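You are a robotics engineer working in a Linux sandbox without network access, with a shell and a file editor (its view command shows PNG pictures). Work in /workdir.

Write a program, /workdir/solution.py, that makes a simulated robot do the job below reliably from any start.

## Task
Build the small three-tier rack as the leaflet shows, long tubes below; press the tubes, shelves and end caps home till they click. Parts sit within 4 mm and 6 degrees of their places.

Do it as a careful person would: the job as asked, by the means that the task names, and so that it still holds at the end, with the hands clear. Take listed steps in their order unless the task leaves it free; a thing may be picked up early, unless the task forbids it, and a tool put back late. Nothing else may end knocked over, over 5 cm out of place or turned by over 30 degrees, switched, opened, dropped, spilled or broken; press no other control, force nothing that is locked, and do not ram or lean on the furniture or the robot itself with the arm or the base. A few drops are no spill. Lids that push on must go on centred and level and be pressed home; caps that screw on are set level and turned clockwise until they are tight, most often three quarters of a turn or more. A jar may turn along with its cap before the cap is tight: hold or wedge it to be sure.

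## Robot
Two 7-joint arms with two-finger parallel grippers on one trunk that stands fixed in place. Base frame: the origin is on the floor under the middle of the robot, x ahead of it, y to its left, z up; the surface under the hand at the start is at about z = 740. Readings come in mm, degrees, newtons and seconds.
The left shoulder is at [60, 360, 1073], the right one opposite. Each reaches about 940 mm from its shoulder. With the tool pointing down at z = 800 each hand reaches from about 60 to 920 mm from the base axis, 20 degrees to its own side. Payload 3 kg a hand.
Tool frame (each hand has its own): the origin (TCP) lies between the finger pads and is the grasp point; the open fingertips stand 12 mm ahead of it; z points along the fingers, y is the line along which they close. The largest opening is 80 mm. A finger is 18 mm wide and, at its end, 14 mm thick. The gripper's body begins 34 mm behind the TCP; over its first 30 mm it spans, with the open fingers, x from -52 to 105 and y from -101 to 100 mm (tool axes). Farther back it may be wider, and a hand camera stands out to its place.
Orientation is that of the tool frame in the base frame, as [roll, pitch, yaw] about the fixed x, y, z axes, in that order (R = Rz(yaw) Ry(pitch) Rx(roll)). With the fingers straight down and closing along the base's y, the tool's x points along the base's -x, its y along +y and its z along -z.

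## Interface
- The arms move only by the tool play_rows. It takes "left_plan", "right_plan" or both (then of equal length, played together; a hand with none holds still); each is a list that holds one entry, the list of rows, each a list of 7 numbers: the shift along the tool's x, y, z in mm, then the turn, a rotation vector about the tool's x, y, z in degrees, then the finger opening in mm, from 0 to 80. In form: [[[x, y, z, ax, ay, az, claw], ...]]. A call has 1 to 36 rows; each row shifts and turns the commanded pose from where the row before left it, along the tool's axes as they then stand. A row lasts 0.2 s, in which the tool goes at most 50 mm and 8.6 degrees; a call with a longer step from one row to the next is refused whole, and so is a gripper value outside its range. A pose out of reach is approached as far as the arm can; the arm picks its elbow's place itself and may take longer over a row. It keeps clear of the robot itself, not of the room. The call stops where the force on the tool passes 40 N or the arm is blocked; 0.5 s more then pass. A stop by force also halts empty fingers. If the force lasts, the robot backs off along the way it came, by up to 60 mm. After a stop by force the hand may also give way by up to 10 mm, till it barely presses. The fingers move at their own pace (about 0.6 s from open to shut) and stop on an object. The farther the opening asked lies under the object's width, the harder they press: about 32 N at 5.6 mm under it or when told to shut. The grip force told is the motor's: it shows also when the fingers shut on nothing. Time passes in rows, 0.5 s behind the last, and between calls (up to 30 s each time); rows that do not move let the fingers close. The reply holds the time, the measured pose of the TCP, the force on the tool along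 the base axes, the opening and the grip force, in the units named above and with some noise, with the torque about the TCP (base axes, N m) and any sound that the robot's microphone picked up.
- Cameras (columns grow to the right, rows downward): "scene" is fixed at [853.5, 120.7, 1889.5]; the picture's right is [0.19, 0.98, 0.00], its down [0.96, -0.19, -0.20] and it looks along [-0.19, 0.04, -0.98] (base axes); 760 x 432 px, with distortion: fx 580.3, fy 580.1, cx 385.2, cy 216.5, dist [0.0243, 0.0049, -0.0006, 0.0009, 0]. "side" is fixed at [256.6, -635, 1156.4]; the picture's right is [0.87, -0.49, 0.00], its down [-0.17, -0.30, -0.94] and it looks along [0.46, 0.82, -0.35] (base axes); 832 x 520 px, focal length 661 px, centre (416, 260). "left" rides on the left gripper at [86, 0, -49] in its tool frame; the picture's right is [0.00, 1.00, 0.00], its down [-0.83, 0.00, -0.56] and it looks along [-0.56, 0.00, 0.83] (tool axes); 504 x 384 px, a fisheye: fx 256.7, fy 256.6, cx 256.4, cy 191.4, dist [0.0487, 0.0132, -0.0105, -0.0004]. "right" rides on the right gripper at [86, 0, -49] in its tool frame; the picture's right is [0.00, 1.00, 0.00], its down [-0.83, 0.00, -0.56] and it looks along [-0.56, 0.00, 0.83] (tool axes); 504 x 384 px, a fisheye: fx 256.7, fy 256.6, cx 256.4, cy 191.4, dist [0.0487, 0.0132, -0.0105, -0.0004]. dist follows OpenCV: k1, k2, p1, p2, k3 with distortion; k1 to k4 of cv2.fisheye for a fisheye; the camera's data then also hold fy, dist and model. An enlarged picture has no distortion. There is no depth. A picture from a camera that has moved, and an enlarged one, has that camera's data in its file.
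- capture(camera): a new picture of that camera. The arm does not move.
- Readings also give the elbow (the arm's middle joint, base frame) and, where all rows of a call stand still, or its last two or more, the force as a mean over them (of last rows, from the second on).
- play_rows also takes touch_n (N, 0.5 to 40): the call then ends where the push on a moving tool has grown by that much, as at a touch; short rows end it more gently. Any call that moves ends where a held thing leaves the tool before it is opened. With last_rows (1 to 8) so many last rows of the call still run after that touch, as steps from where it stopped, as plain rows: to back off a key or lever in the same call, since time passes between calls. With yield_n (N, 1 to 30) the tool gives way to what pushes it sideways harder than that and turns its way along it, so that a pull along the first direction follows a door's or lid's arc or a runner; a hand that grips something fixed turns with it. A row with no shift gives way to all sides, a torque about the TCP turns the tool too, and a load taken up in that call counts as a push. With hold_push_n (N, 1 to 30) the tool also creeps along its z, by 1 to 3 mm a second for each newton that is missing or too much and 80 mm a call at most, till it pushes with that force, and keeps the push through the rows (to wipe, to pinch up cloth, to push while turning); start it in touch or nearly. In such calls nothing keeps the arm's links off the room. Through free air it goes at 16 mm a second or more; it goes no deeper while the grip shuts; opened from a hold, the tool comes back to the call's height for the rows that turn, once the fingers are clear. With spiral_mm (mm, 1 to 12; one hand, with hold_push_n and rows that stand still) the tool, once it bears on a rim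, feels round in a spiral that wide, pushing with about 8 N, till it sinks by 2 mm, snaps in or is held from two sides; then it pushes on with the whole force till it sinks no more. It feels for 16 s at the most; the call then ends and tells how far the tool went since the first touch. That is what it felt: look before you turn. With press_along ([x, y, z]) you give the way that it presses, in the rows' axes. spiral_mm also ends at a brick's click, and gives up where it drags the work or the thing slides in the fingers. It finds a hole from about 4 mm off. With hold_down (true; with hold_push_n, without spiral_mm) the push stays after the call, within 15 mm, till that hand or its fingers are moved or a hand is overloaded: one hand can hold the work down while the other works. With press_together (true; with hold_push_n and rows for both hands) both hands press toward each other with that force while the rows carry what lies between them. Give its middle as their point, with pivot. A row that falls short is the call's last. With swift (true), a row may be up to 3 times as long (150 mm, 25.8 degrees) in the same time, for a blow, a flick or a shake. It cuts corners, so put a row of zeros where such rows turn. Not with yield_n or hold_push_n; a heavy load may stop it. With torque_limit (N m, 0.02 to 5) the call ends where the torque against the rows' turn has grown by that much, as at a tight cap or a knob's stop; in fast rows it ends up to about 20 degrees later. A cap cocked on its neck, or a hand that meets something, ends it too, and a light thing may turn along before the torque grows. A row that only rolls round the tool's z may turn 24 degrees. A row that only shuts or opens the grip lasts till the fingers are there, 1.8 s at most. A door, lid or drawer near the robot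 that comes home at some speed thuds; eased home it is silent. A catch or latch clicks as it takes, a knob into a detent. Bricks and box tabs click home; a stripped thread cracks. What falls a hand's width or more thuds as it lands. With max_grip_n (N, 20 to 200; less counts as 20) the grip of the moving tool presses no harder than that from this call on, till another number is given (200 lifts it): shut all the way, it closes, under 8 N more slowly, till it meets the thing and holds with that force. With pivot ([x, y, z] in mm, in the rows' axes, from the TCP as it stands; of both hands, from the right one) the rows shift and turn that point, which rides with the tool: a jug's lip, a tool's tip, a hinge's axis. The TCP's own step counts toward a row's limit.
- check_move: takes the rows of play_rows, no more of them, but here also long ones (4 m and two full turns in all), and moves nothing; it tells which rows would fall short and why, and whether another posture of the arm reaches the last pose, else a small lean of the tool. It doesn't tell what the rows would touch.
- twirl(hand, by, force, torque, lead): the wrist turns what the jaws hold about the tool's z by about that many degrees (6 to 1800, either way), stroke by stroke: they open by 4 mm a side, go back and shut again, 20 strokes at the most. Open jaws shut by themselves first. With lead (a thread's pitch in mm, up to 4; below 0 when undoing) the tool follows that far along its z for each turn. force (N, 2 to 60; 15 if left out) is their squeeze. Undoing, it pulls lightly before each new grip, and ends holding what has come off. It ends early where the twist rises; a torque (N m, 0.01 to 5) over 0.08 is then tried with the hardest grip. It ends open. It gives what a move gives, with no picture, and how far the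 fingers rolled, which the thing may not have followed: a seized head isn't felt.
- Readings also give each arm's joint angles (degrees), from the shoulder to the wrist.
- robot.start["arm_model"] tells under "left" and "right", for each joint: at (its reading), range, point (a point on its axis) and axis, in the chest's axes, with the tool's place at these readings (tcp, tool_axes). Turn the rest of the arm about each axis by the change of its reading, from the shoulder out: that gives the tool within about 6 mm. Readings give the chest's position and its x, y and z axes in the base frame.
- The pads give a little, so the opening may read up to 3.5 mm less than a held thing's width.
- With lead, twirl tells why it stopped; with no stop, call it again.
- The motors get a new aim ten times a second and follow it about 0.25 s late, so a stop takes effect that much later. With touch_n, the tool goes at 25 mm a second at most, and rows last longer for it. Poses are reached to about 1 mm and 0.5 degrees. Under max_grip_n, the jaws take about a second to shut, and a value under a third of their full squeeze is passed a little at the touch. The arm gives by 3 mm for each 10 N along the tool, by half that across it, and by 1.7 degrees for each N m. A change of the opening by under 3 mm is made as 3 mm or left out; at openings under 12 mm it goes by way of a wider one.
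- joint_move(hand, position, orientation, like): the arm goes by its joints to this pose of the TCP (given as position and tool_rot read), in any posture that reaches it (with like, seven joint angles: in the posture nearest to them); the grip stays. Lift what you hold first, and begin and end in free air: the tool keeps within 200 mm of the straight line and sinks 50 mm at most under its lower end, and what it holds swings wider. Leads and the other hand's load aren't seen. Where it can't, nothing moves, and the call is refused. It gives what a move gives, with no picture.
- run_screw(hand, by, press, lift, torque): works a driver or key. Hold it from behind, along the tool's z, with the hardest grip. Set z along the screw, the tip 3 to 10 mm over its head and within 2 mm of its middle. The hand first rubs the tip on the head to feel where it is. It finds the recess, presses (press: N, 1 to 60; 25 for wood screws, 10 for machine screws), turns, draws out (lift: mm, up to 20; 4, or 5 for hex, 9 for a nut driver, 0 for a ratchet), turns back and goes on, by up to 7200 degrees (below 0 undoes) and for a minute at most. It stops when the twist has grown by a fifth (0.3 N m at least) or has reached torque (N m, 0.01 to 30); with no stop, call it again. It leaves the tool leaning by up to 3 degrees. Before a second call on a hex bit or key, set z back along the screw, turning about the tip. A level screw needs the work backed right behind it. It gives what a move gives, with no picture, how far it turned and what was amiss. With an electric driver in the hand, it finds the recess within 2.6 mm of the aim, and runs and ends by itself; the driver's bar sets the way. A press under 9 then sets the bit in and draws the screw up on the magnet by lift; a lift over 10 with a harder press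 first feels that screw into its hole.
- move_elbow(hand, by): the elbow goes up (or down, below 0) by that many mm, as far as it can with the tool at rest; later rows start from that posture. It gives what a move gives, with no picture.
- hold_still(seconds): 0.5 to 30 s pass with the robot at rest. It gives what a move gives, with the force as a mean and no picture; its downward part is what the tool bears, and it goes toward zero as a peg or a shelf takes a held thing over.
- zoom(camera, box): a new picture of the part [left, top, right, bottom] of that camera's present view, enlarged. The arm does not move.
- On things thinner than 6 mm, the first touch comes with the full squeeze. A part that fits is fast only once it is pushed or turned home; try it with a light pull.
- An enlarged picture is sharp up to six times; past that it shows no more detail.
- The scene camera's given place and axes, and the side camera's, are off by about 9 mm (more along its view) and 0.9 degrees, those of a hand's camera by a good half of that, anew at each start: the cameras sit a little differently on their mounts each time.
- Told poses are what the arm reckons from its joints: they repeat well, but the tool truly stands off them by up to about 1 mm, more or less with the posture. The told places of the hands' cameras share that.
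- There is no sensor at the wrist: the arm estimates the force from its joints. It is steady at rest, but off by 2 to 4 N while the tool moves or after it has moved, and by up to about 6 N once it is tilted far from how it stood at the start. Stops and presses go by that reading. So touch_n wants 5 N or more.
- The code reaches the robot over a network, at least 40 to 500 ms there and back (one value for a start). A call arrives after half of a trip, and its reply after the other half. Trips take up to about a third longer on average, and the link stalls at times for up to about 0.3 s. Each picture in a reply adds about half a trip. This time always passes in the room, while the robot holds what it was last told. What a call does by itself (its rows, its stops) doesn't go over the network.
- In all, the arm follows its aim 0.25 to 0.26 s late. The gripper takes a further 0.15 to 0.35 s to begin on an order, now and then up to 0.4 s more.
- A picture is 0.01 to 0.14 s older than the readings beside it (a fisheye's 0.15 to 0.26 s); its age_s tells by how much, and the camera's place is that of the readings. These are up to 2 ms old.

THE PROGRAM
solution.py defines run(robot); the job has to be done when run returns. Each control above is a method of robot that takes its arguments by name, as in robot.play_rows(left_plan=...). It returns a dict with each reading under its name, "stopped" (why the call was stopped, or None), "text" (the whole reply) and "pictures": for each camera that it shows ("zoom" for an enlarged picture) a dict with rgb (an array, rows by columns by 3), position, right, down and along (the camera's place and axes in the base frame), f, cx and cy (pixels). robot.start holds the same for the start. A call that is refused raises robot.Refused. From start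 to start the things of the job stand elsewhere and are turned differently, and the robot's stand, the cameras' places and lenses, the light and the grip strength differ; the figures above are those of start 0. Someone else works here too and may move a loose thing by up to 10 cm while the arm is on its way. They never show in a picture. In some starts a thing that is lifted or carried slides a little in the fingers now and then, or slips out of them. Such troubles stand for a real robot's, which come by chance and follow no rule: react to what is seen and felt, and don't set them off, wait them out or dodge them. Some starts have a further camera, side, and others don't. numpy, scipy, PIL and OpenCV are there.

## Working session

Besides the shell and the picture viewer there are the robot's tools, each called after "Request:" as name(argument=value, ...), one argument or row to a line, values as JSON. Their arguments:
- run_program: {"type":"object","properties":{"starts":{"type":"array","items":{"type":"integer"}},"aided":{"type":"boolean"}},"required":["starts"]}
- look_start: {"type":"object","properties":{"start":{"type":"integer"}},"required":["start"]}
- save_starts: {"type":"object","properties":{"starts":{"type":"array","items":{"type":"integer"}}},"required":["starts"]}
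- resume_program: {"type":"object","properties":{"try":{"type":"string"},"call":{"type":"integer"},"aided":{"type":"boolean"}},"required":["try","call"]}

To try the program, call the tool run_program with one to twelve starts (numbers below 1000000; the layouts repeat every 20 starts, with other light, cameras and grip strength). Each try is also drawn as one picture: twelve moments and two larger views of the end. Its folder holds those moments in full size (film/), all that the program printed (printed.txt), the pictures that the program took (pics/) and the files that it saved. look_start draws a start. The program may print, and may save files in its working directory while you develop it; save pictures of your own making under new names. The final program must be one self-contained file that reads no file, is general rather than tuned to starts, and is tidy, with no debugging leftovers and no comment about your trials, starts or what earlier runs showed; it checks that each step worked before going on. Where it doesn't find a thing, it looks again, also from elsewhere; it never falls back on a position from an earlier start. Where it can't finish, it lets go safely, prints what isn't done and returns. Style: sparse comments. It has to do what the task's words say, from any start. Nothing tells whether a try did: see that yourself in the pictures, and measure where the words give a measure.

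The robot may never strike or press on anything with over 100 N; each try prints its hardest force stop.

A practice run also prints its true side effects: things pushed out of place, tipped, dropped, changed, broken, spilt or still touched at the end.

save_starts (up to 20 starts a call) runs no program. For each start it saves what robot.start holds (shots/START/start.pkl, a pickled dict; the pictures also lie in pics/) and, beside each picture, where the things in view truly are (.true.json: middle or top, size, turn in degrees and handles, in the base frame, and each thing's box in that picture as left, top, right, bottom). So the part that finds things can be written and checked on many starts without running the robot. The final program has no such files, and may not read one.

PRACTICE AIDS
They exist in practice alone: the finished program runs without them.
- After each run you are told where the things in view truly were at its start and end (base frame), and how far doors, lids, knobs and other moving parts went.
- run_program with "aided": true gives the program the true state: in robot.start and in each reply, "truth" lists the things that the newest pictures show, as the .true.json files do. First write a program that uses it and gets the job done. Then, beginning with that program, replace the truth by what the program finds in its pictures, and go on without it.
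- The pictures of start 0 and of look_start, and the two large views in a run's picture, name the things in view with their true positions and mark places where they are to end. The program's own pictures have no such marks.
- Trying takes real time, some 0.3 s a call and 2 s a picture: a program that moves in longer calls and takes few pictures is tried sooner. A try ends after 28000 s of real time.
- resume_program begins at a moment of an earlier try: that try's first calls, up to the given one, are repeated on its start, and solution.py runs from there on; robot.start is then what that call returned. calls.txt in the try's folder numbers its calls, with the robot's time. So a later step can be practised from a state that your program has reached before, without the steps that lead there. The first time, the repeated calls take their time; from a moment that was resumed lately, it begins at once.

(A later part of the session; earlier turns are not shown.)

```bash
cd /workdir && cat src/d_arm.py src/f_job.py | head -c 29000
```

```text
# ---------------------------------------------------------------- the arms

UPPER_ARM, FOREARM, HAND_LENGTH, WRIST_OFFSET = 326.6, 392.8, 207.0, 88.0
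FOREARM_BALLS = np.array([(0, 0, 66), (0, 75, 60), (75, 75, 56), (150, 55, 56), (220, 0, 72)])
HAND_BOXES = [Box((-36, -102, -125), (36, 102, -34)), Box((-54, -35, -125), (-30, 35, -42)),
              Box((30, -9, -115), (80, 9, -55)), Box((66, -16, -76), (107, 16, -34)), Box((-62, -62, -300), (62, 62, -115))]


def pitch(vector, outward):
    return np.degrees(np.arctan2((vector * outward).sum(-1), -vector[..., 2]))


class Arm:
    def __init__(self, robot, side):
        self.robot, self.side, self.sign = robot, side, 1 if side == "left" else -1
        self.reading = robot.start
        self.shoulder = np.add(robot.start["chest position"], robot.start["arm_model"][side]["point"][1])
        self.lens = robot.start["pictures"][side]
        self.mount = inv(self.pose) @ camera_pose(self.lens)
        self.error = np.zeros(6)
        self.opening = min(self.read("grip_width"), 80)
        self.home = down((390, 390 * self.sign, 1130))
        self.load = self.taken = self.let_go = self.grip = self.pushing_at = None
        self.parked = self.clicked = self.knocked = False

    def read(self, name):
        return self.reading[f"{self.side}_{name}"]

    @property
    def pose(self):
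        return frame(self.read("position"), Rotation.from_euler("xyz", self.read("tool_rot"), degrees=True).as_matrix())

    def heading(self, position):
        offset = position[..., :2] - self.shoulder[:2]
        return np.degrees(np.arctan2(offset[..., 1], offset[..., 0]))

    def roll(self, poses):
        """About the angle of the last joint."""
        return wrap(self.sign * (yaw_of(poses) - self.heading(poses[..., :3, 3])) + 45) - 45

    def posture(self, poses):
        """Wrist, elbow and a measure of awkwardness (infinite out of reach) for tool poses, with the elbow up."""
        axis = poses[:, :3, 2]
        flange = poses[:, :3, 3] - HAND_LENGTH * axis
        outward = unit((flange - self.shoulder) * [1, 1, 0])
        wrist = flange - WRIST_OFFSET * unit(outward - (outward * axis).sum(1)[:, None] * axis)
        span = norm(wrist - self.shoulder, axis=1)
        along = (wrist - self.shoulder) / span[:, None]
        foot = (UPPER_ARM ** 2 - FOREARM ** 2 + span ** 2) / (2 * span)
        rise = np.sqrt(np.maximum(UPPER_ARM ** 2 - foot ** 2, 0))
        elbow = self.shoulder + foot[:, None] * along + rise[:, None] * unit(UP - along[:, 2:] * along)
        bend = pitch(wrist - elbow, outward) - 12 - pitch(axis, outward)
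        sideways = np.degrees(np.arcsin(abs((axis * np.cross(UP, outward)).sum(1))))
        skew = sideways / np.maximum(abs(bend), 8)
        roll = self.roll(poses)
        cost = 4 * ramp(span, 660, 705) ** 2 + 2 * ramp(span, 300, 250) + 3 * skew + (roll / 110) ** 2 + sideways / 20
        reached = (span < 705) & (span > 250) & (bend > -25) & (skew < 0.9) & (roll > -185) & (roll < 98)
        return wrist, elbow, np.where(reached, cost, np.inf)

    def balls(self, poses):
        """Centres of the FOREARM_BALLS. The forearm bulges out on the inner side of the wrist."""
        wrist, elbow, _ = self.posture(poses)
        inner = self.sign * unit(np.cross(wrist - self.shoulder, UP))
        return np.stack([wrist + along * unit(elbow - wrist) + aside * inner for along, aside, _ in FOREARM_BALLS], 1)

    def line(self, start, goal, step=40.0):
        turn = (self.sign * (self.roll(goal) - self.roll(start))
                + self.heading(goal[:3, 3]) - self.heading(start[:3, 3]))
        rest = rotvec(start[:3, :3].T @ rot([0, 0, -turn]) @ goal[:3, :3])
        shift = goal[:3, 3] - start[:3, 3]
        count = int(max(1, np.ceil(norm(shift) / step), np.ceil((abs(turn) + norm(rest)) / 8.2)))
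        return [frame(start[:3, 3] + t * shift, rot([0, 0, t * turn]) @ start[:3, :3] @ rot(t * rest))
                for t in np.arange(1, count + 1) / count]

    def play(self, poses, **options):
        """Plays the poses. Returns whether a touch ended the move; any other stop is trouble."""
        self.parked = False
        for first in range(0, len(poses), 36):
            batch = poses[first:first + 36]
            start = poses[first - 1] if first else self.pose if self.pushing_at is None else self.pushing_at
            rows = [[*map(float, untwist(inv(a) @ b)), float(self.opening)] for a, b in zip([start] + batch, batch)]
            self.reading = self.robot.play_rows(**{self.side + "_plan": [rows]}, **options)
            trace(self, batch[-1], options)  # dev
            self.pushing_at = batch[-1] if "touch_n" in options and not self.reading["stopped"] else None
            self.clicked |= "snap" in str(self.reading.get("heard", ""))
            self.check_load()
            if self.reading["stopped"]:
                if "touch_n" in options:
                    return True
                raise Trouble(f"the {self.side} arm was stopped: {self.reading['stopped']}")
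        if norm(self.pose[:3, 3] - poses[-1][:3, 3]) > 12 and "touch_n" not in options:
            raise Trouble(f"the {self.side} arm fell short")
        return False

    def check_load(self):
        if self.load and not self.holds():
            self.unload()
            raise Slipped(f"the {self.let_go.kind.name} left the fingers")

    def unload(self):
        self.let_go, self.load = Part(self.load.kind, self.pose @ self.load.T), None

    def straighten(self):
        """Straight moves let the elbow wander sideways; this brings it back with the tool at rest."""
        joints, pose = self.read("joint angles"), self.pose
        if abs(joints[2]) > 16:
            like = [-self.sign * self.heading(pose[:3, 3]), joints[1], 0, joints[3], 0, joints[5], self.roll(pose)]
            try:
                self.reading = self.robot.joint_move(hand=self.side, position=self.read("position"),
                                                     orientation=self.read("tool_rot"), like=[*map(float, like)])
            except self.robot.Refused:
                log('refused joint move')
                return
            log('   straight', self.side, joints, self.read("joint angles")[2], untwist(inv(pose) @ self.pose))
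            self.check_load()

    def follow(self, waypoints, step=40.0, rest=0, **options):
        poses = [self.pose]
        for goal in waypoints:
            poses += self.line(poses[-1], goal, step)
        return self.play(poses[1:] + poses[-1:] * rest, **options)

    def lift(self, height, step=30.0):
        self.follow([raised(self.pose, height)], step)

    def lower(self, start, goal, step=4.0, touch=7.0):
        """Feels its way from start down to goal. Returns by how much it stays above the goal."""
        self.follow([start, goal], step, touch_n=touch)
        return self.pose[2, 3] - goal[2, 3]

    def set_opening(self, opening):
        self.opening = opening
        self.play([self.pose])

    def release(self):
        self.unload()
        self.set_opening(self.grip.opening)

    def holds(self):
        low, high = self.grip.widths
        return low < self.read("grip_width") < high

    def look(self, points=None):
        """A wide picture, or an enlarged one that takes in the points."""
        if points is None:
            picture = self.robot.capture(camera=self.side)["pictures"][self.side]
        else:
            uv = project(self.lens, self.pose @ self.mount, points)
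            size = np.array(self.lens["rgb"].shape[1::-1])
            half = np.clip(np.ptp(uv, axis=0) / 2 + 10, 75, size / 2)
            middle = np.clip((uv.min(0) + uv.max(0)) / 2, half, size - half)
            low, high = np.clip([middle - half, middle + half], 0, size)
            picture = self.robot.zoom(camera=self.side, box=[float(v) for v in (*low, *high)])["pictures"]["zoom"]
        return View(picture, self.pose, self.read("grip_width"), self.error)



# ---------------------------------------------------------------- the job

LOOKOUTS = [(480, 370, -12), (660, 370, 0), (640, 90, 0), (470, 90, -12)]
LOOKOUT_HEIGHT, LOOKOUT_SHIFTS = 1100, (0, 45, -35)
STEPS = [LONG] * 4 + [PANEL] * 2 + [BLUE] + [SHORT] * 4 + [PANEL] * 2 + [RED] + [CAP] * 4
NUDGES = [(0, 0), (0, 0), (1, 0), (-1, 0), (0, 1), (0, -1), (2, 0), (-2, 0)]


def around(T, low, high):
    return apply(T, Box(low, high).corners())


class Job:
    def __init__(self, robot):
        self.arms = [Arm(robot, "left"), Arm(robot, "right")]
        self.planner = Planner(self.arms)
        self.world = self.site = self.to_press = self.dropped = None
        self.todo = list(STEPS)
        self.just_surveyed, self.shifts = False, 0

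    # ------------------------------------------------------------ getting about

    def park(self, arm):
        if not arm.parked:
            arm.follow((self.world.route(arm, arm.home) if self.world else []) + [arm.home])
            arm.straighten()
            arm.parked = True

    def travel(self, arm, goal, rest=2):
        for other in self.arms:
            if other is not arm:
                self.park(other)
        step = 21 if arm.load else 40
        arm.follow(self.world.route(arm, goal) if self.world else [goal], step)
        arm.straighten()
        arm.follow([goal], step, rest=rest)

    # ------------------------------------------------------------ looking

    def wide_views(self, shift):
        views = []
        for arm in sorted(self.arms, key=lambda arm: arm.parked):
            for x, y, tilt in LOOKOUTS:
                self.travel(arm, down((x + shift, (y - shift) * arm.sign, LOOKOUT_HEIGHT), 0, tilt))
                views.append(arm.look())
        return views

    def missing(self):
        """How many parts of each kind are needed but not known to stand anywhere."""
        needed = Counter(self.todo + [BLOCK] + [BLACK] * (not self.world.rack))
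        return needed - Counter(part.kind for part in self.world.parts)

    def take_stock(self, views):
        """Finds the table and the large parts anew. Returns leads to the small parts, likeliest first."""
        keep_views(self, views)  # dev
        rack = self.world and self.world.rack
        blockers, standing, parts = [], [], []
        if rack:
            self.find_rack(nearest(views, rack.deck.T, 1)[0], wide=True)
            blockers, standing = rack.block(rack.surface[:, 2].max()), [rack.deck]
        survey = Survey(views, blockers)
        for kind in [kind for kind in (RED, BLUE) if kind in self.todo] + [BLOCK] + [BLACK] * (not rack):
            T = survey.find_large(kind, footprint(standing + parts, 40))
            parts += [Part(kind, T)] if T is not None else self.world.of(BLOCK) if rack and kind is BLOCK else []
        room = self.world.room if rack else Room(survey.table_top(parts), (-540, 540))
        self.world, self.just_surveyed = World(room, parts, rack), True
        self.last_survey = map_picture(survey, room)  # dev
        allowed = (room.edge_distance > 6) & (room.far_distance > 15) & ~footprint(standing + parts, 8)
        tubes = [tube for block in self.world.of(BLOCK) for tube in survey.find_tubes(block) if tube.kind in self.todo]
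        lying = survey.find_lying(self.todo[0], allowed, models(parts)) if rack and self.todo[0] in TUBES else []
        return survey.find_small(self.missing(), allowed, models(parts + tubes)) + lying + tubes

    def first_stock(self, views):
        for lead in self.take_stock(views):
            if lead.kind in self.missing() and not lead.lean:
                self.world = self.world.with_part(lead)
        show_world(self, self.last_survey)  # dev

    def on_top_of_things(self, views):
        """Leads to missing panels and caps on a shelf or on the block."""
        survey, rack = Survey(views), self.world.rack
        for thing in self.world.of(BLUE, RED, BLOCK) + ([rack.deck] if rack and rack.deck.kind is not BLACK else []):
            floor = thing.T[2, 3] - TABLE + (BLOCK.height if thing.kind is BLOCK else CLOTH_HEIGHT)
            if PANEL in self.missing() or CAP in self.missing():
                yield from survey.find_small(self.missing(), footprint([thing], 0), floor=floor)[:2]

    def survey(self):
        """Looks over the whole table anew. Small parts that aren't where they were get a close look."""
        views, tried = [], []
        for shift in LOOKOUT_SHIFTS:
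            views += self.wide_views(shift)
            known = [part for part in self.world.parts if part.kind in SMALL]
            leads = self.take_stock(views)
            for part in known:
                if any(part.near(lead, 6) for lead in leads):
                    self.world = self.world.with_part(part)
            for lead in chain(leads, known, self.on_top_of_things(views)):
                settled = self.world.parts + [part for part in tried if part.lean == lead.lean]
                if lead.kind in self.missing() and not any(lead.near(part, 15) for part in settled):
                    tried += [] if self.inspect(lead) else [lead]
            show_world(self, self.last_survey)  # dev
            if not self.missing():
                return
            print("Not found yet:", ", ".join(kind.name for kind in self.missing()))

    def viewpoints(self, arm, centre, distance, lowest, wishes):
        """Tool poses that look at the centre, as near to each wish (turn, tilt, slant) as can be, and their cost."""
        options, poses = list(product(range(-80, 81, 10), (-15, 0, 10, 20, 30), (24, 34))), []
        for turn, tilt, slant in options:
            R = down((0, 0, 0), arm.heading(centre) + turn, tilt)[:3, :3]
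            ray = R @ [-np.sin(np.radians(slant)), 0, np.cos(np.radians(slant))]
            poses.append(frame(centre - distance * ray - R @ arm.mount[:3, 3], R))
        poses, rack = np.array(poses), self.world.rack
        costs = np.where(poses[:, 2, 3] < lowest, np.inf, self.world.costs(arm, poses, arm.opening, margin=30))
        if rack:
            costs += 30 * hidden(rack.block(rack.deck.T[2, 3]), (poses @ arm.mount)[:, :3, 3], centre, 12)
        costs = costs + norm((np.array(options) - np.array(wishes)[:, None]) / (5, 3, 6), axis=2)
        return poses[costs.argmin(1)], costs.min(1).sum()

    def close_views(self, T, low, high, tilt=0):
        """Enlarged pictures of a box from two sides, by the hand that gets there best."""
        centre, sides, views = apply(T, np.add(low, high) / 2), ((-45, tilt, 24), (45, tilt, 24)), []
        options = [(*self.viewpoints(arm, centre, distance, centre[2] + 70, sides), arm)
                   for distance in (190, 260, 340) for arm in self.arms]
        poses, cost, arm = min(options, key=lambda option: option[1] + option[0][:, 2, 3].mean() / 30)
        log('close', arm.side, cost)
        for pose in poses if np.isfinite(cost) else ():
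            self.travel(arm, pose)
            views.append(arm.look(around(T, low, high)))
        return views

    def inspect(self, lead):
        """Looks at a small part closely. If it is there, it joins the world as it stands or lies."""
        kind, blockers = lead.kind, self.world.beside(lead)
        views = self.close_views(lead.T, kind.box.lo - 20, kind.box.hi + 20)
        if not views:
            return False
        ways = [(0, 0), (180, 0), *product((90, 134), range(0, 360, 20))] if kind is CAP else [(lead.lean, 0)]
        guesses = [Part(kind, lead.stand @ flat(0, 0, 0, turn) @ resting(kind, lean)) for lean, turn in ways]
        fits = sorted((locate_part(views, guess, 12, 10, blockers=blockers) for guess in guesses), key=lambda f: -f[1])
        part, quality = likeliest((Part(kind, T), agreement(views, Part(kind, T), blockers)) for T, _ in fits[:6])
        for view in views: show(view, 'inspect', quality, (kind.model, part.T))  # dev
        log('INSPECT', kind.name, quality, part.xy, part.lean, yaw_of(part.T), versus(kind, part.T))
        there = quality > (0.33 if kind in TUBES else 0.43)
        if there:
            self.world = self.world.with_part(part)
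        return there

    def calibrate(self, arm, target, fittings=()):
        """Measures how the hand's camera is mounted by looking at one thing from several sides."""
        model = target.kind.model + placed(models(fittings), inv(target.T))
        height = max(part.kind.height for part in [target, *fittings])
        T, sightings, arm.error[:] = target.T, [], 0
        wishes = (0, 0, 24), (-80, 0, 24), (0, 30, 24), (80, 0, 24)
        for pose in self.viewpoints(arm, apply(T, UP * height / 2), 225 + height / 3, TABLE + height + 45, wishes)[0]:
            self.travel(arm, pose)
            x, y = np.array(target.kind.size[:2]) / 2 + 12
            view = arm.look(around(T, (-x, -y, 0), (x, y, height)))
            depths = steps(6 if sightings else 24, 6)[:, None] * unit(view.eye - T[:3, 3])
            guesses = [T] + [slide(view, model, frame(depth) @ T, 25, 2.5, (-2, 0, 2))[0] for depth in depths]
            seen, quality = likeliest(fit([view], model, guess, [9] * 3 + [1] * 3, (8, 6, 4, 3, 2)) for guess in guesses)
            show(view, 'cal', quality, (model, seen))  # dev
            if quality > 0.55:
                points, tangents = view.outline(model, seen)
                sightings.append((view, points, *view.edges_near(seen, points, tangents, 2)))
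                arm.error[:], T = solve_mounting(sightings, model, T, arm.error)
            log('mount', arm.side, arm.error, T[:3, 3], yaw_of(T), quality)
        if len(sightings) < 3:
            raise Trouble(f"the {target.kind.name} isn't where it was")

    def get_bearings(self):
        """The first look round, with each hand's camera calibrated on a thing that it shows."""
        for shift in LOOKOUT_SHIFTS * 2:
            try:
                views = self.wide_views(shift)
                self.first_stock(views)
                for arm, kind in zip(self.arms, (BLACK, BLOCK)):
                    if not self.world.of(kind):
                        raise Trouble(f"the {kind.name} isn't in sight")
                    self.calibrate(arm, self.world.of(kind)[0], self.world.of(*TUBES) if kind is BLOCK else ())
                self.first_stock(views)
                checkpoint(self, views)  # dev
                return
            except Trouble as trouble:
                print("Trouble:", trouble)
        raise Trouble("too many troubles")

    def find_rack(self, view, blockers=(), wide=False):
        rack = self.world.rack
        T, quality = locate([view], rack.model, rack.deck.T, 6, 2, 4, blockers=[*blockers, *rack.clutter])
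        if wide:
            guess = slide(view, rack.model, rack.deck.T, 110, 5, range(-48, 49, 4), blockers=blockers)[0]
            clutter = placed(rack.clutter, guess @ inv(rack.deck.T))
            T, quality = likeliest([(T, quality), locate([view], rack.model, guess, 6, 3, blockers=[*blockers, *clutter])])
        show(view, 'rack', quality, (rack.model, T))  # dev
        log('rack', quality, T[:3, 3], yaw_of(T), T[:3, 3] - rack.deck.T[:3, 3])
        if quality < 0.35:
            raise Trouble("the rack isn't where it was")
        rack.deck.T = flat(*T[:2, 3], rack.deck.T[2, 3], yaw_of(T))

    def find_part(self, arm, part):
        """Measures the part from close by. Unless all was just surveyed, a poor match means that it was moved."""
        kind = part.kind
        view = arm.look(around(part.T, kind.box.lo - (8, 8, 0), kind.box.hi + (8, 8, 0)))
        T, quality = locate_part([view], part, 7, 3.5, blockers=self.world.beside(part))
        show(view, 'pick', quality, (kind.model, T))  # dev
        log('seen', kind.name, quality, T[:3, 3], yaw_of(T), T[:3, 3] - part.T[:3, 3], versus(kind, T))
        if quality < (0.3 if self.just_surveyed else 0.6 if kind in SHELVES else 0.42):
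            self.world = self.world.without(part)
            raise Trouble(f"the {kind.name} isn't where it was")
        part.T = T

    def measure_load(self, arm, view):
        kind = arm.load.kind
        T, quality = find_held(view, kind, arm.taken, arm.knocked)
        log('held', kind.name, quality, untwist(T @ inv(arm.taken)))
        show(view, 'held', quality, (kind.model, view.tool @ T))  # dev
        if quality < 0.2:
            raise Trouble(f"the {kind.name} sits badly in the fingers")
        arm.load.T = T
        log('   true', versus(kind, view.tool @ T, view.tool))

    # ------------------------------------------------------------ handling

    def pick(self, move):
        arm, part, grip, name = move.arm, move.part, move.grip, move.part.kind.name
        log('PICK', name, arm.side, part.xy, move.cost, yaw_of(move.grasp), 180 - lean_of(move.grasp), 'SLEEVE' * (grip is BY_SLEEVE), 'ASIDE' * (move.seat is None))
        offset = inv(part.T) @ move.grasp
        arm.opening, arm.grip, arm.knocked, arm.clicked = grip.opening, grip, False, False
        self.travel(arm, raised(move.grasp, grip.hover))
        self.find_part(arm, part)
        self.just_surveyed = False
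        grasp = part.T @ offset
        above = raised(grasp, part.surface[:, 2].max() - grasp[2, 3] + 20)
        arm.follow([above], 15)
        if arm.lower(above, grasp, 5) > 3:
            raise Trouble(f"the fingers met something over the {name}")
        arm.set_opening(0)
        log('gripped', arm.read('grip_width'), arm.pose[2, 3] - grasp[2, 3])
        if not arm.holds():
            arm.set_opening(grip.opening)
            self.world = self.world.without(part)
            raise Trouble(f"the fingers missed the {name}")
        arm.taken = inv(arm.pose) @ part.T
        arm.taken[1, 3] -= apply(arm.taken, offset[:3, 3])[1]
        arm.load, self.world = Part(part.kind, arm.taken), self.world.without(part)
        arm.lift(32, 12)

    def set_down(self, arm, goal):
        """Stands the load on the table. A part that had toppled is looked at afterwards."""
        load, kind, righting = arm.load, arm.load.kind, arm.grip in TOPPLED.values()
        goal = self.world.best_goal(arm, load, goal, arm.grip)[1]
        self.travel(arm, raised(goal, 35) @ inv(load.T))
        if kind in GRIPS and not righting:
            self.measure_load(arm, arm.look(apply(arm.pose, load.surface)))
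        tool = goal @ inv(load.T)
        arm.follow([raised(tool, 30)], 10)
        if arm.lower(raised(tool, 30), raised(tool, -1), 4, 6) > 5:
            raise Trouble(f"something is under the {kind.name}")
        arm.release()
        part = arm.let_go.at_rest(TABLE if righting else goal[2, 3])
        if not righting:
            self.world = self.world.with_part(part)
        arm.lift(part.surface[:, 2].max() - arm.pose[2, 3] + 35, 15)
        if righting and not self.inspect(part):
            raise Trouble(f"the {kind.name} isn't where it was set down")

    def hand_over(self, move):
        """Passes a part that was taken toppled to the other hand. Returns what is left of the move."""
        giver, taker, kind = move.arm, move.taker, move.part.kind
        giving, taking, pose = meeting(giver, giver.load)
        back = flat(0, 0, -60)
        self.travel(giver, down(MEETING_PLACE, yaw_of(giving)), rest=0)
        taker.grip, taker.opening, taker.knocked, taker.clicked = GRIPS[kind], GRIPS[kind].opening + 6, True, False
        try:
            giver.follow([giving], 20)
            taker.follow([taking @ back])
            if not taker.follow([taking], 5, touch_n=8):
                taker.set_opening(0)
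            log('handover', taker.read('grip_width'), taker.read('force'), untwist(inv(taking) @ taker.pose), untwist(inv(giving) @ giver.pose), str(giver.read('joint angles')), str(taker.read('joint angles')))
            if taker.holds():
                taker.taken = inv(taker.pose) @ pose
                taker.load = Part(kind, taker.taken)
                giver.release()
        finally:
            holder, other = (taker, giver) if taker.load else (giver, taker)
            other.set_opening(other.grip.opening)
            other.follow([other.pose @ back, down(other.home[:3, 3], yaw_of(other.pose))], 25)
            holder.follow([down(MEETING_PLACE, yaw_of(holder.pose))])
        return replace(move, arm=taker) if holder is taker else replace(move, goal=move.part.T, seat=None)

    def back_off(self):
        """Lowers a load that is still held till it rests on something, lets go, and lifts the hands."""
        for arm in self.arms:
            if arm.load:
                arm.lower(arm.pose, raised(arm.pose, TABLE - apply(arm.pose, arm.load.surface)[:, 2].min()))
                arm.release()
            if not arm.parked:
                arm.set_opening(max(arm.opening, 13))
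                arm.lift(40, 12)

    # ------------------------------------------------------------ fitting

    def align(self, arm, seat, gap):
        """Hovers over the seat, measures load and rack in one picture, and returns the tool pose that seats the load."""
        rack, load, kind = self.world.rack, arm.load, arm.load.kind
        self.travel(arm, raised(rack.deck.T @ seat, gap) @ inv(load.T))
        x, y = np.array(kind.size[:2]) / 2 + 25
        most_lean = 0.8 if kind in SHELVES else 3 if kind is CAP else 1.2
        most_turn = 0.3 if kind in SHELVES else 0.7 if kind is PANEL else np.inf
        for attempt in range(4):
            if attempt:
                arm.follow([raised(rack.deck.T @ seat, gap) @ inv(load.T)], 10, rest=2)
            view = arm.look(around(rack.deck.T @ seat, (-x, -y, 10 - seat[2, 3]), (x, y, gap + kind.height)))
            self.measure_load(arm, view)
            held = arm.pose @ load.T
            self.find_rack(view, placed(kind.model, held))
            off = untwist(inv(rack.deck.T @ seat) @ held)
            log('align', off)
            if norm(off[:2]) < 5 and norm(off[3:5]) < most_lean and abs(off[5]) < most_turn:
                break
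        return frame((rack.deck.T @ seat - held)[:3, 3]) @ arm.pose

    def insert(self, arm, seat):
        """Brings the load onto its seat and lets go; a tube or cap only once it has clicked."""
        rack, kind = self.world.rack, arm.load.kind
        goal = rack.goal(kind, seat)
        seat = seat @ inv(goal) @ self.world.best_goal(arm, arm.load, goal, arm.grip)[1]
        entry, stop = rack.entry(kind), max(rack.shortfall(kind), 1.5)
        gap = entry + (0.3 * kind.height if kind in TUBES else 25 if kind is CAP else 9)
        for nudge in NUDGES:
            tool = self.align(arm, seat, gap)
            tool[:2, 3] += tool[:2, :2] @ nudge * (1.1 if kind is CAP else 2)
            short = arm.lower(raised(tool, gap), raised(tool, stop), 3)
            log('short', short, arm.read('force'), arm.read('wrist_torque'))
            entered = short < (2.5 if kind is CAP else 9 if kind in TUBES else 6)
            if arm.clicked and kind in ROUND or entered and self.settle(arm, seat):
                break
            arm.knocked = True
            arm.follow([raised(tool, gap)], 8)
        else:
            raise Trouble(f"the {kind.name} won't go onto its seat")
        if kind is not PANEL:
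            self.count_in(kind, seat, arm.clicked)
        arm.release()
        arm.follow([raised(tool, entry * (kind is PANEL) + 50)], 15, rest=2 * (kind is PANEL))
        if kind is PANEL and not self.find_on_seat(arm, kind, seat):
            raise Trouble("the side panel isn't on its tubes")

    def settle(self, arm, seat):
        """Pushes a tube or cap till it clicks, or sees that a shelf lies on all four tubes."""
        kind = arm.load.kind
        if kind not in ROUND:
            return kind is PANEL or self.lies_level(arm, seat)
        for force in (13, 22) if kind is CAP else (19, 27):
            touched = arm.follow([raised(arm.pose, -13)], 1.5, touch_n=force)
            log('press', arm.clicked, touched, arm.read('force'))
            if arm.clicked or not touched:
                break
        return arm.clicked

    def count_in(self, kind, seat, home):
        self.world = self.world.with_rack(self.world.rack.plus(kind, seat))
        self.todo.pop(0)
        if not home:
            self.to_press = Part(kind, HERE if kind in SHELVES else seat)
        log('DONE', kind.name, len(self.todo))

    def lies_level(self, arm, seat):
        self.measure_load(arm, arm.look(apply(arm.pose, arm.load.surface)))
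        held = arm.pose @ arm.load.T
        log('level', lean_of(held), held[2, 3] - (self.world.rack.deck.T @ seat)[2, 3])
        return lean_of(held) < 2 and held[2, 3] - (self.world.rack.deck.T @ seat)[2, 3] < 5.5

    def find_on_seat(self, arm, kind, seat):
        """Looks for a part that is no longer held on its seat, or on top of what leads to it."""
        rack, entry = self.world.rack, self.world.rack.entry(kind)
        T, low, high = rack.deck.T @ seat, kind.box.lo - 12, kind.box.hi + (12, 12, entry)
        outline = dict(blockers=placed(rack.model, rack.deck.T), silhouette=kind.dark)

        def best_
```

```bash
cd /workdir && cat src/d_arm.py src/f_job.py | tail -c +29001
```

```text
fit(views):
            guesses = [raised(T, dz) for dz in (*range(0, int(rack.shortfall(kind)) + 8, 4), entry)]
            guesses += slide(views[0], kind.model, raised(T, entry), 8, 1, **outline)
            return likeliest(fit(views, kind.model, guess, (1.5, 1.5, 2, 0.1, 0.1, 0.3), (4, 3, 2, 2), **outline)
                             for guess in guesses)

        views = [arm.look(around(T, low, high))]
        seen, quality = best_fit(views)
        if quality < 0.55:
            log('down1', quality, seen[2, 3] - T[2, 3])
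            views = self.close_views(T, low, high, tilt=20) or views
            seen = best_fit(views)[0]
            quality = agreement(views, Part(kind, seen), outline["blockers"])
        height = seen[2, 3] - T[2, 3]
        for view in views: show(view, 'down', quality, (kind.model, seen))  # dev
        log('down', quality, height, versus(kind, seen))
        if quality < 0.4:
            return False
        if height < 0.75 * entry:
            self.count_in(kind, seat, height < 4 if kind is PANEL else arm.clicked)
        else:
            self.world = self.world.with_part(Part(kind, level(seen)))
        return True

    def fell_onto_seat(self, arm, kind, seat):
        rack = self.world.rack
        way = raised(rack.deck.T @ seat, rack.entry(kind) + 60)[:3, 3] - (arm.pose @ arm.taken)[:3, 3]
        if norm(way[:2]) > 60:
            return False
        arm.set_opening(arm.grip.opening)
        arm.follow([raised(arm.pose, max(way[2], 0)), frame(way) @ arm.pose], 15, rest=2)
        return self.find_on_seat(arm, kind, seat)

    def press(self, part):
        """Presses a part that rests on its seat home with shut fingertips."""
        kind = part.kind
        top = apply(self.world.rack.deck.T @ part.T, UP * (CLOTH_HEIGHT if kind in SHELVES else kind.height))
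        poses = np.array([down(top + 12 * UP, yaw) for yaw in range(0, 360, 10)])
        options = [(self.world.costs(arm, poses, 0, 45) + arm.parked, arm) for arm in self.arms]
        costs, arm = min(options, key=lambda option: option[0].min())
        tool = poses[costs.argmin()]
        arm.opening, arm.clicked = 0, False
        self.travel(arm, raised(tool, 45), rest=0)
        for force in (28, 35):
            arm.follow([raised(tool, 14)], 15)
            arm.lower(raised(tool, 14), raised(tool, -20), 2, force)
            log('pressed', arm.clicked, arm.pose[2, 3] - tool[2, 3], arm.read('force'))
            if arm.clicked:
                break
        else:
            print(f"The {kind.name} was pressed, but no click was heard.")
        self.to_press = None
        arm.follow([raised(tool, 45)], 15)

    # ------------------------------------------------------------ the whole

    def deliver(self, move, origin):
        """Places what the hand has taken, or else puts it back."""
        arm, kind = move.arm, move.part.kind
        for attempt in range(3):
            try:
                if attempt:
                    arm.lift(min(70, 1150 - arm.pose[2, 3]), 15)
                if attempt and move.seat is not None:
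                    arm.follow([arm.pose], rest=2)
                    self.find_rack(arm.look(), placed(arm.load.kind.model, arm.pose @ arm.load.T), wide=True)
                return self.set_down(arm, move.goal) if move.seat is None else self.insert(arm, move.seat)
            except Trouble as trouble:
                if isinstance(trouble, Slipped) and move.seat is not None and self.fell_onto_seat(arm, kind, move.seat):
                    return None
                if not arm.load:
                    self.dropped = arm.let_go.at_rest(TABLE)
                    raise
                print("Trouble:", trouble)
                log('TROUBLE', str(trouble))
        self.set_down(arm, origin)
        raise Trouble(f"the {kind.name} had to be put back")

    def shift_rack(self):
        """Carries the whole rack away from a part that fell too near it to be seen or taken."""
        world = self.world
        hiding = self.dropped and self.dropped.kind in self.missing()
        move = self.planner.shift_rack(world.with_part(self.dropped) if hiding else world, self.todo)
        if not move:
            raise Trouble("the rack can't be moved")
        self.shifts += 1
        self.world, move.arm.let_go = World(world.room, world.parts + [move.part]), move.part
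        try:
            self.pick(move)
            self.set_down(move.arm, move.goal)
        finally:
            self.back_off()
            self.world = world.with_rack(world.rack.moved_to(move.arm.let_go.T))
        self.survey()

    def step(self):
        if self.to_press:
            return self.press(self.to_press)
        if not self.world.rack and not self.world.of(BLACK):
            raise Trouble("no black shelf in sight")
        if not self.world.rack and (self.site is None or self.just_surveyed):
            self.site = self.planner.choose_site(self.world, self.todo)
        move = self.planner.next_move(self.world, self.site, self.todo)
        if move:
            self.pick(move)
            if move.taker:
                move = self.hand_over(move)
            return self.deliver(move, move.goal if move.part.lean else move.part.T)
        if self.world.rack and self.just_surveyed and self.shifts < 2:
            return self.shift_rack()
        raise Trouble(f"no {(self.todo[0] if self.world.rack else BLACK).name} that can be placed")

    def build(self):
        self.get_bearings()
        troubles, in_doubt = 0, bool(self.missing())
        for _ in range(80):
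            try:
                if in_doubt:
                    self.back_off()
                    self.survey()
                self.step()
                troubles, in_doubt = 0, False
            except Trouble as trouble:
                troubles, in_doubt = troubles + 1, True
                print("Trouble:", trouble)
                log('TROUBLE', str(trouble))
            if not self.todo and not self.to_press:
                return
            if troubles > 4:
                break
        raise Trouble("too many troubles")

    def withdraw(self):
        for arm in self.arms:
            for _ in range(3):
                try:
                    if arm.load:
                        self.back_off()
                    self.park(arm)
                except Trouble as trouble:
                    print("Trouble:", trouble)


def run(robot):
    job = Job(robot)
    try:
        job.build()
        print("The rack is built.")
    except (Trouble, robot.Refused) as trouble:
        print(f"Stopped: {trouble}. Not fitted:", ", ".join(kind.name for kind in job.todo))
    job.withdraw()
```

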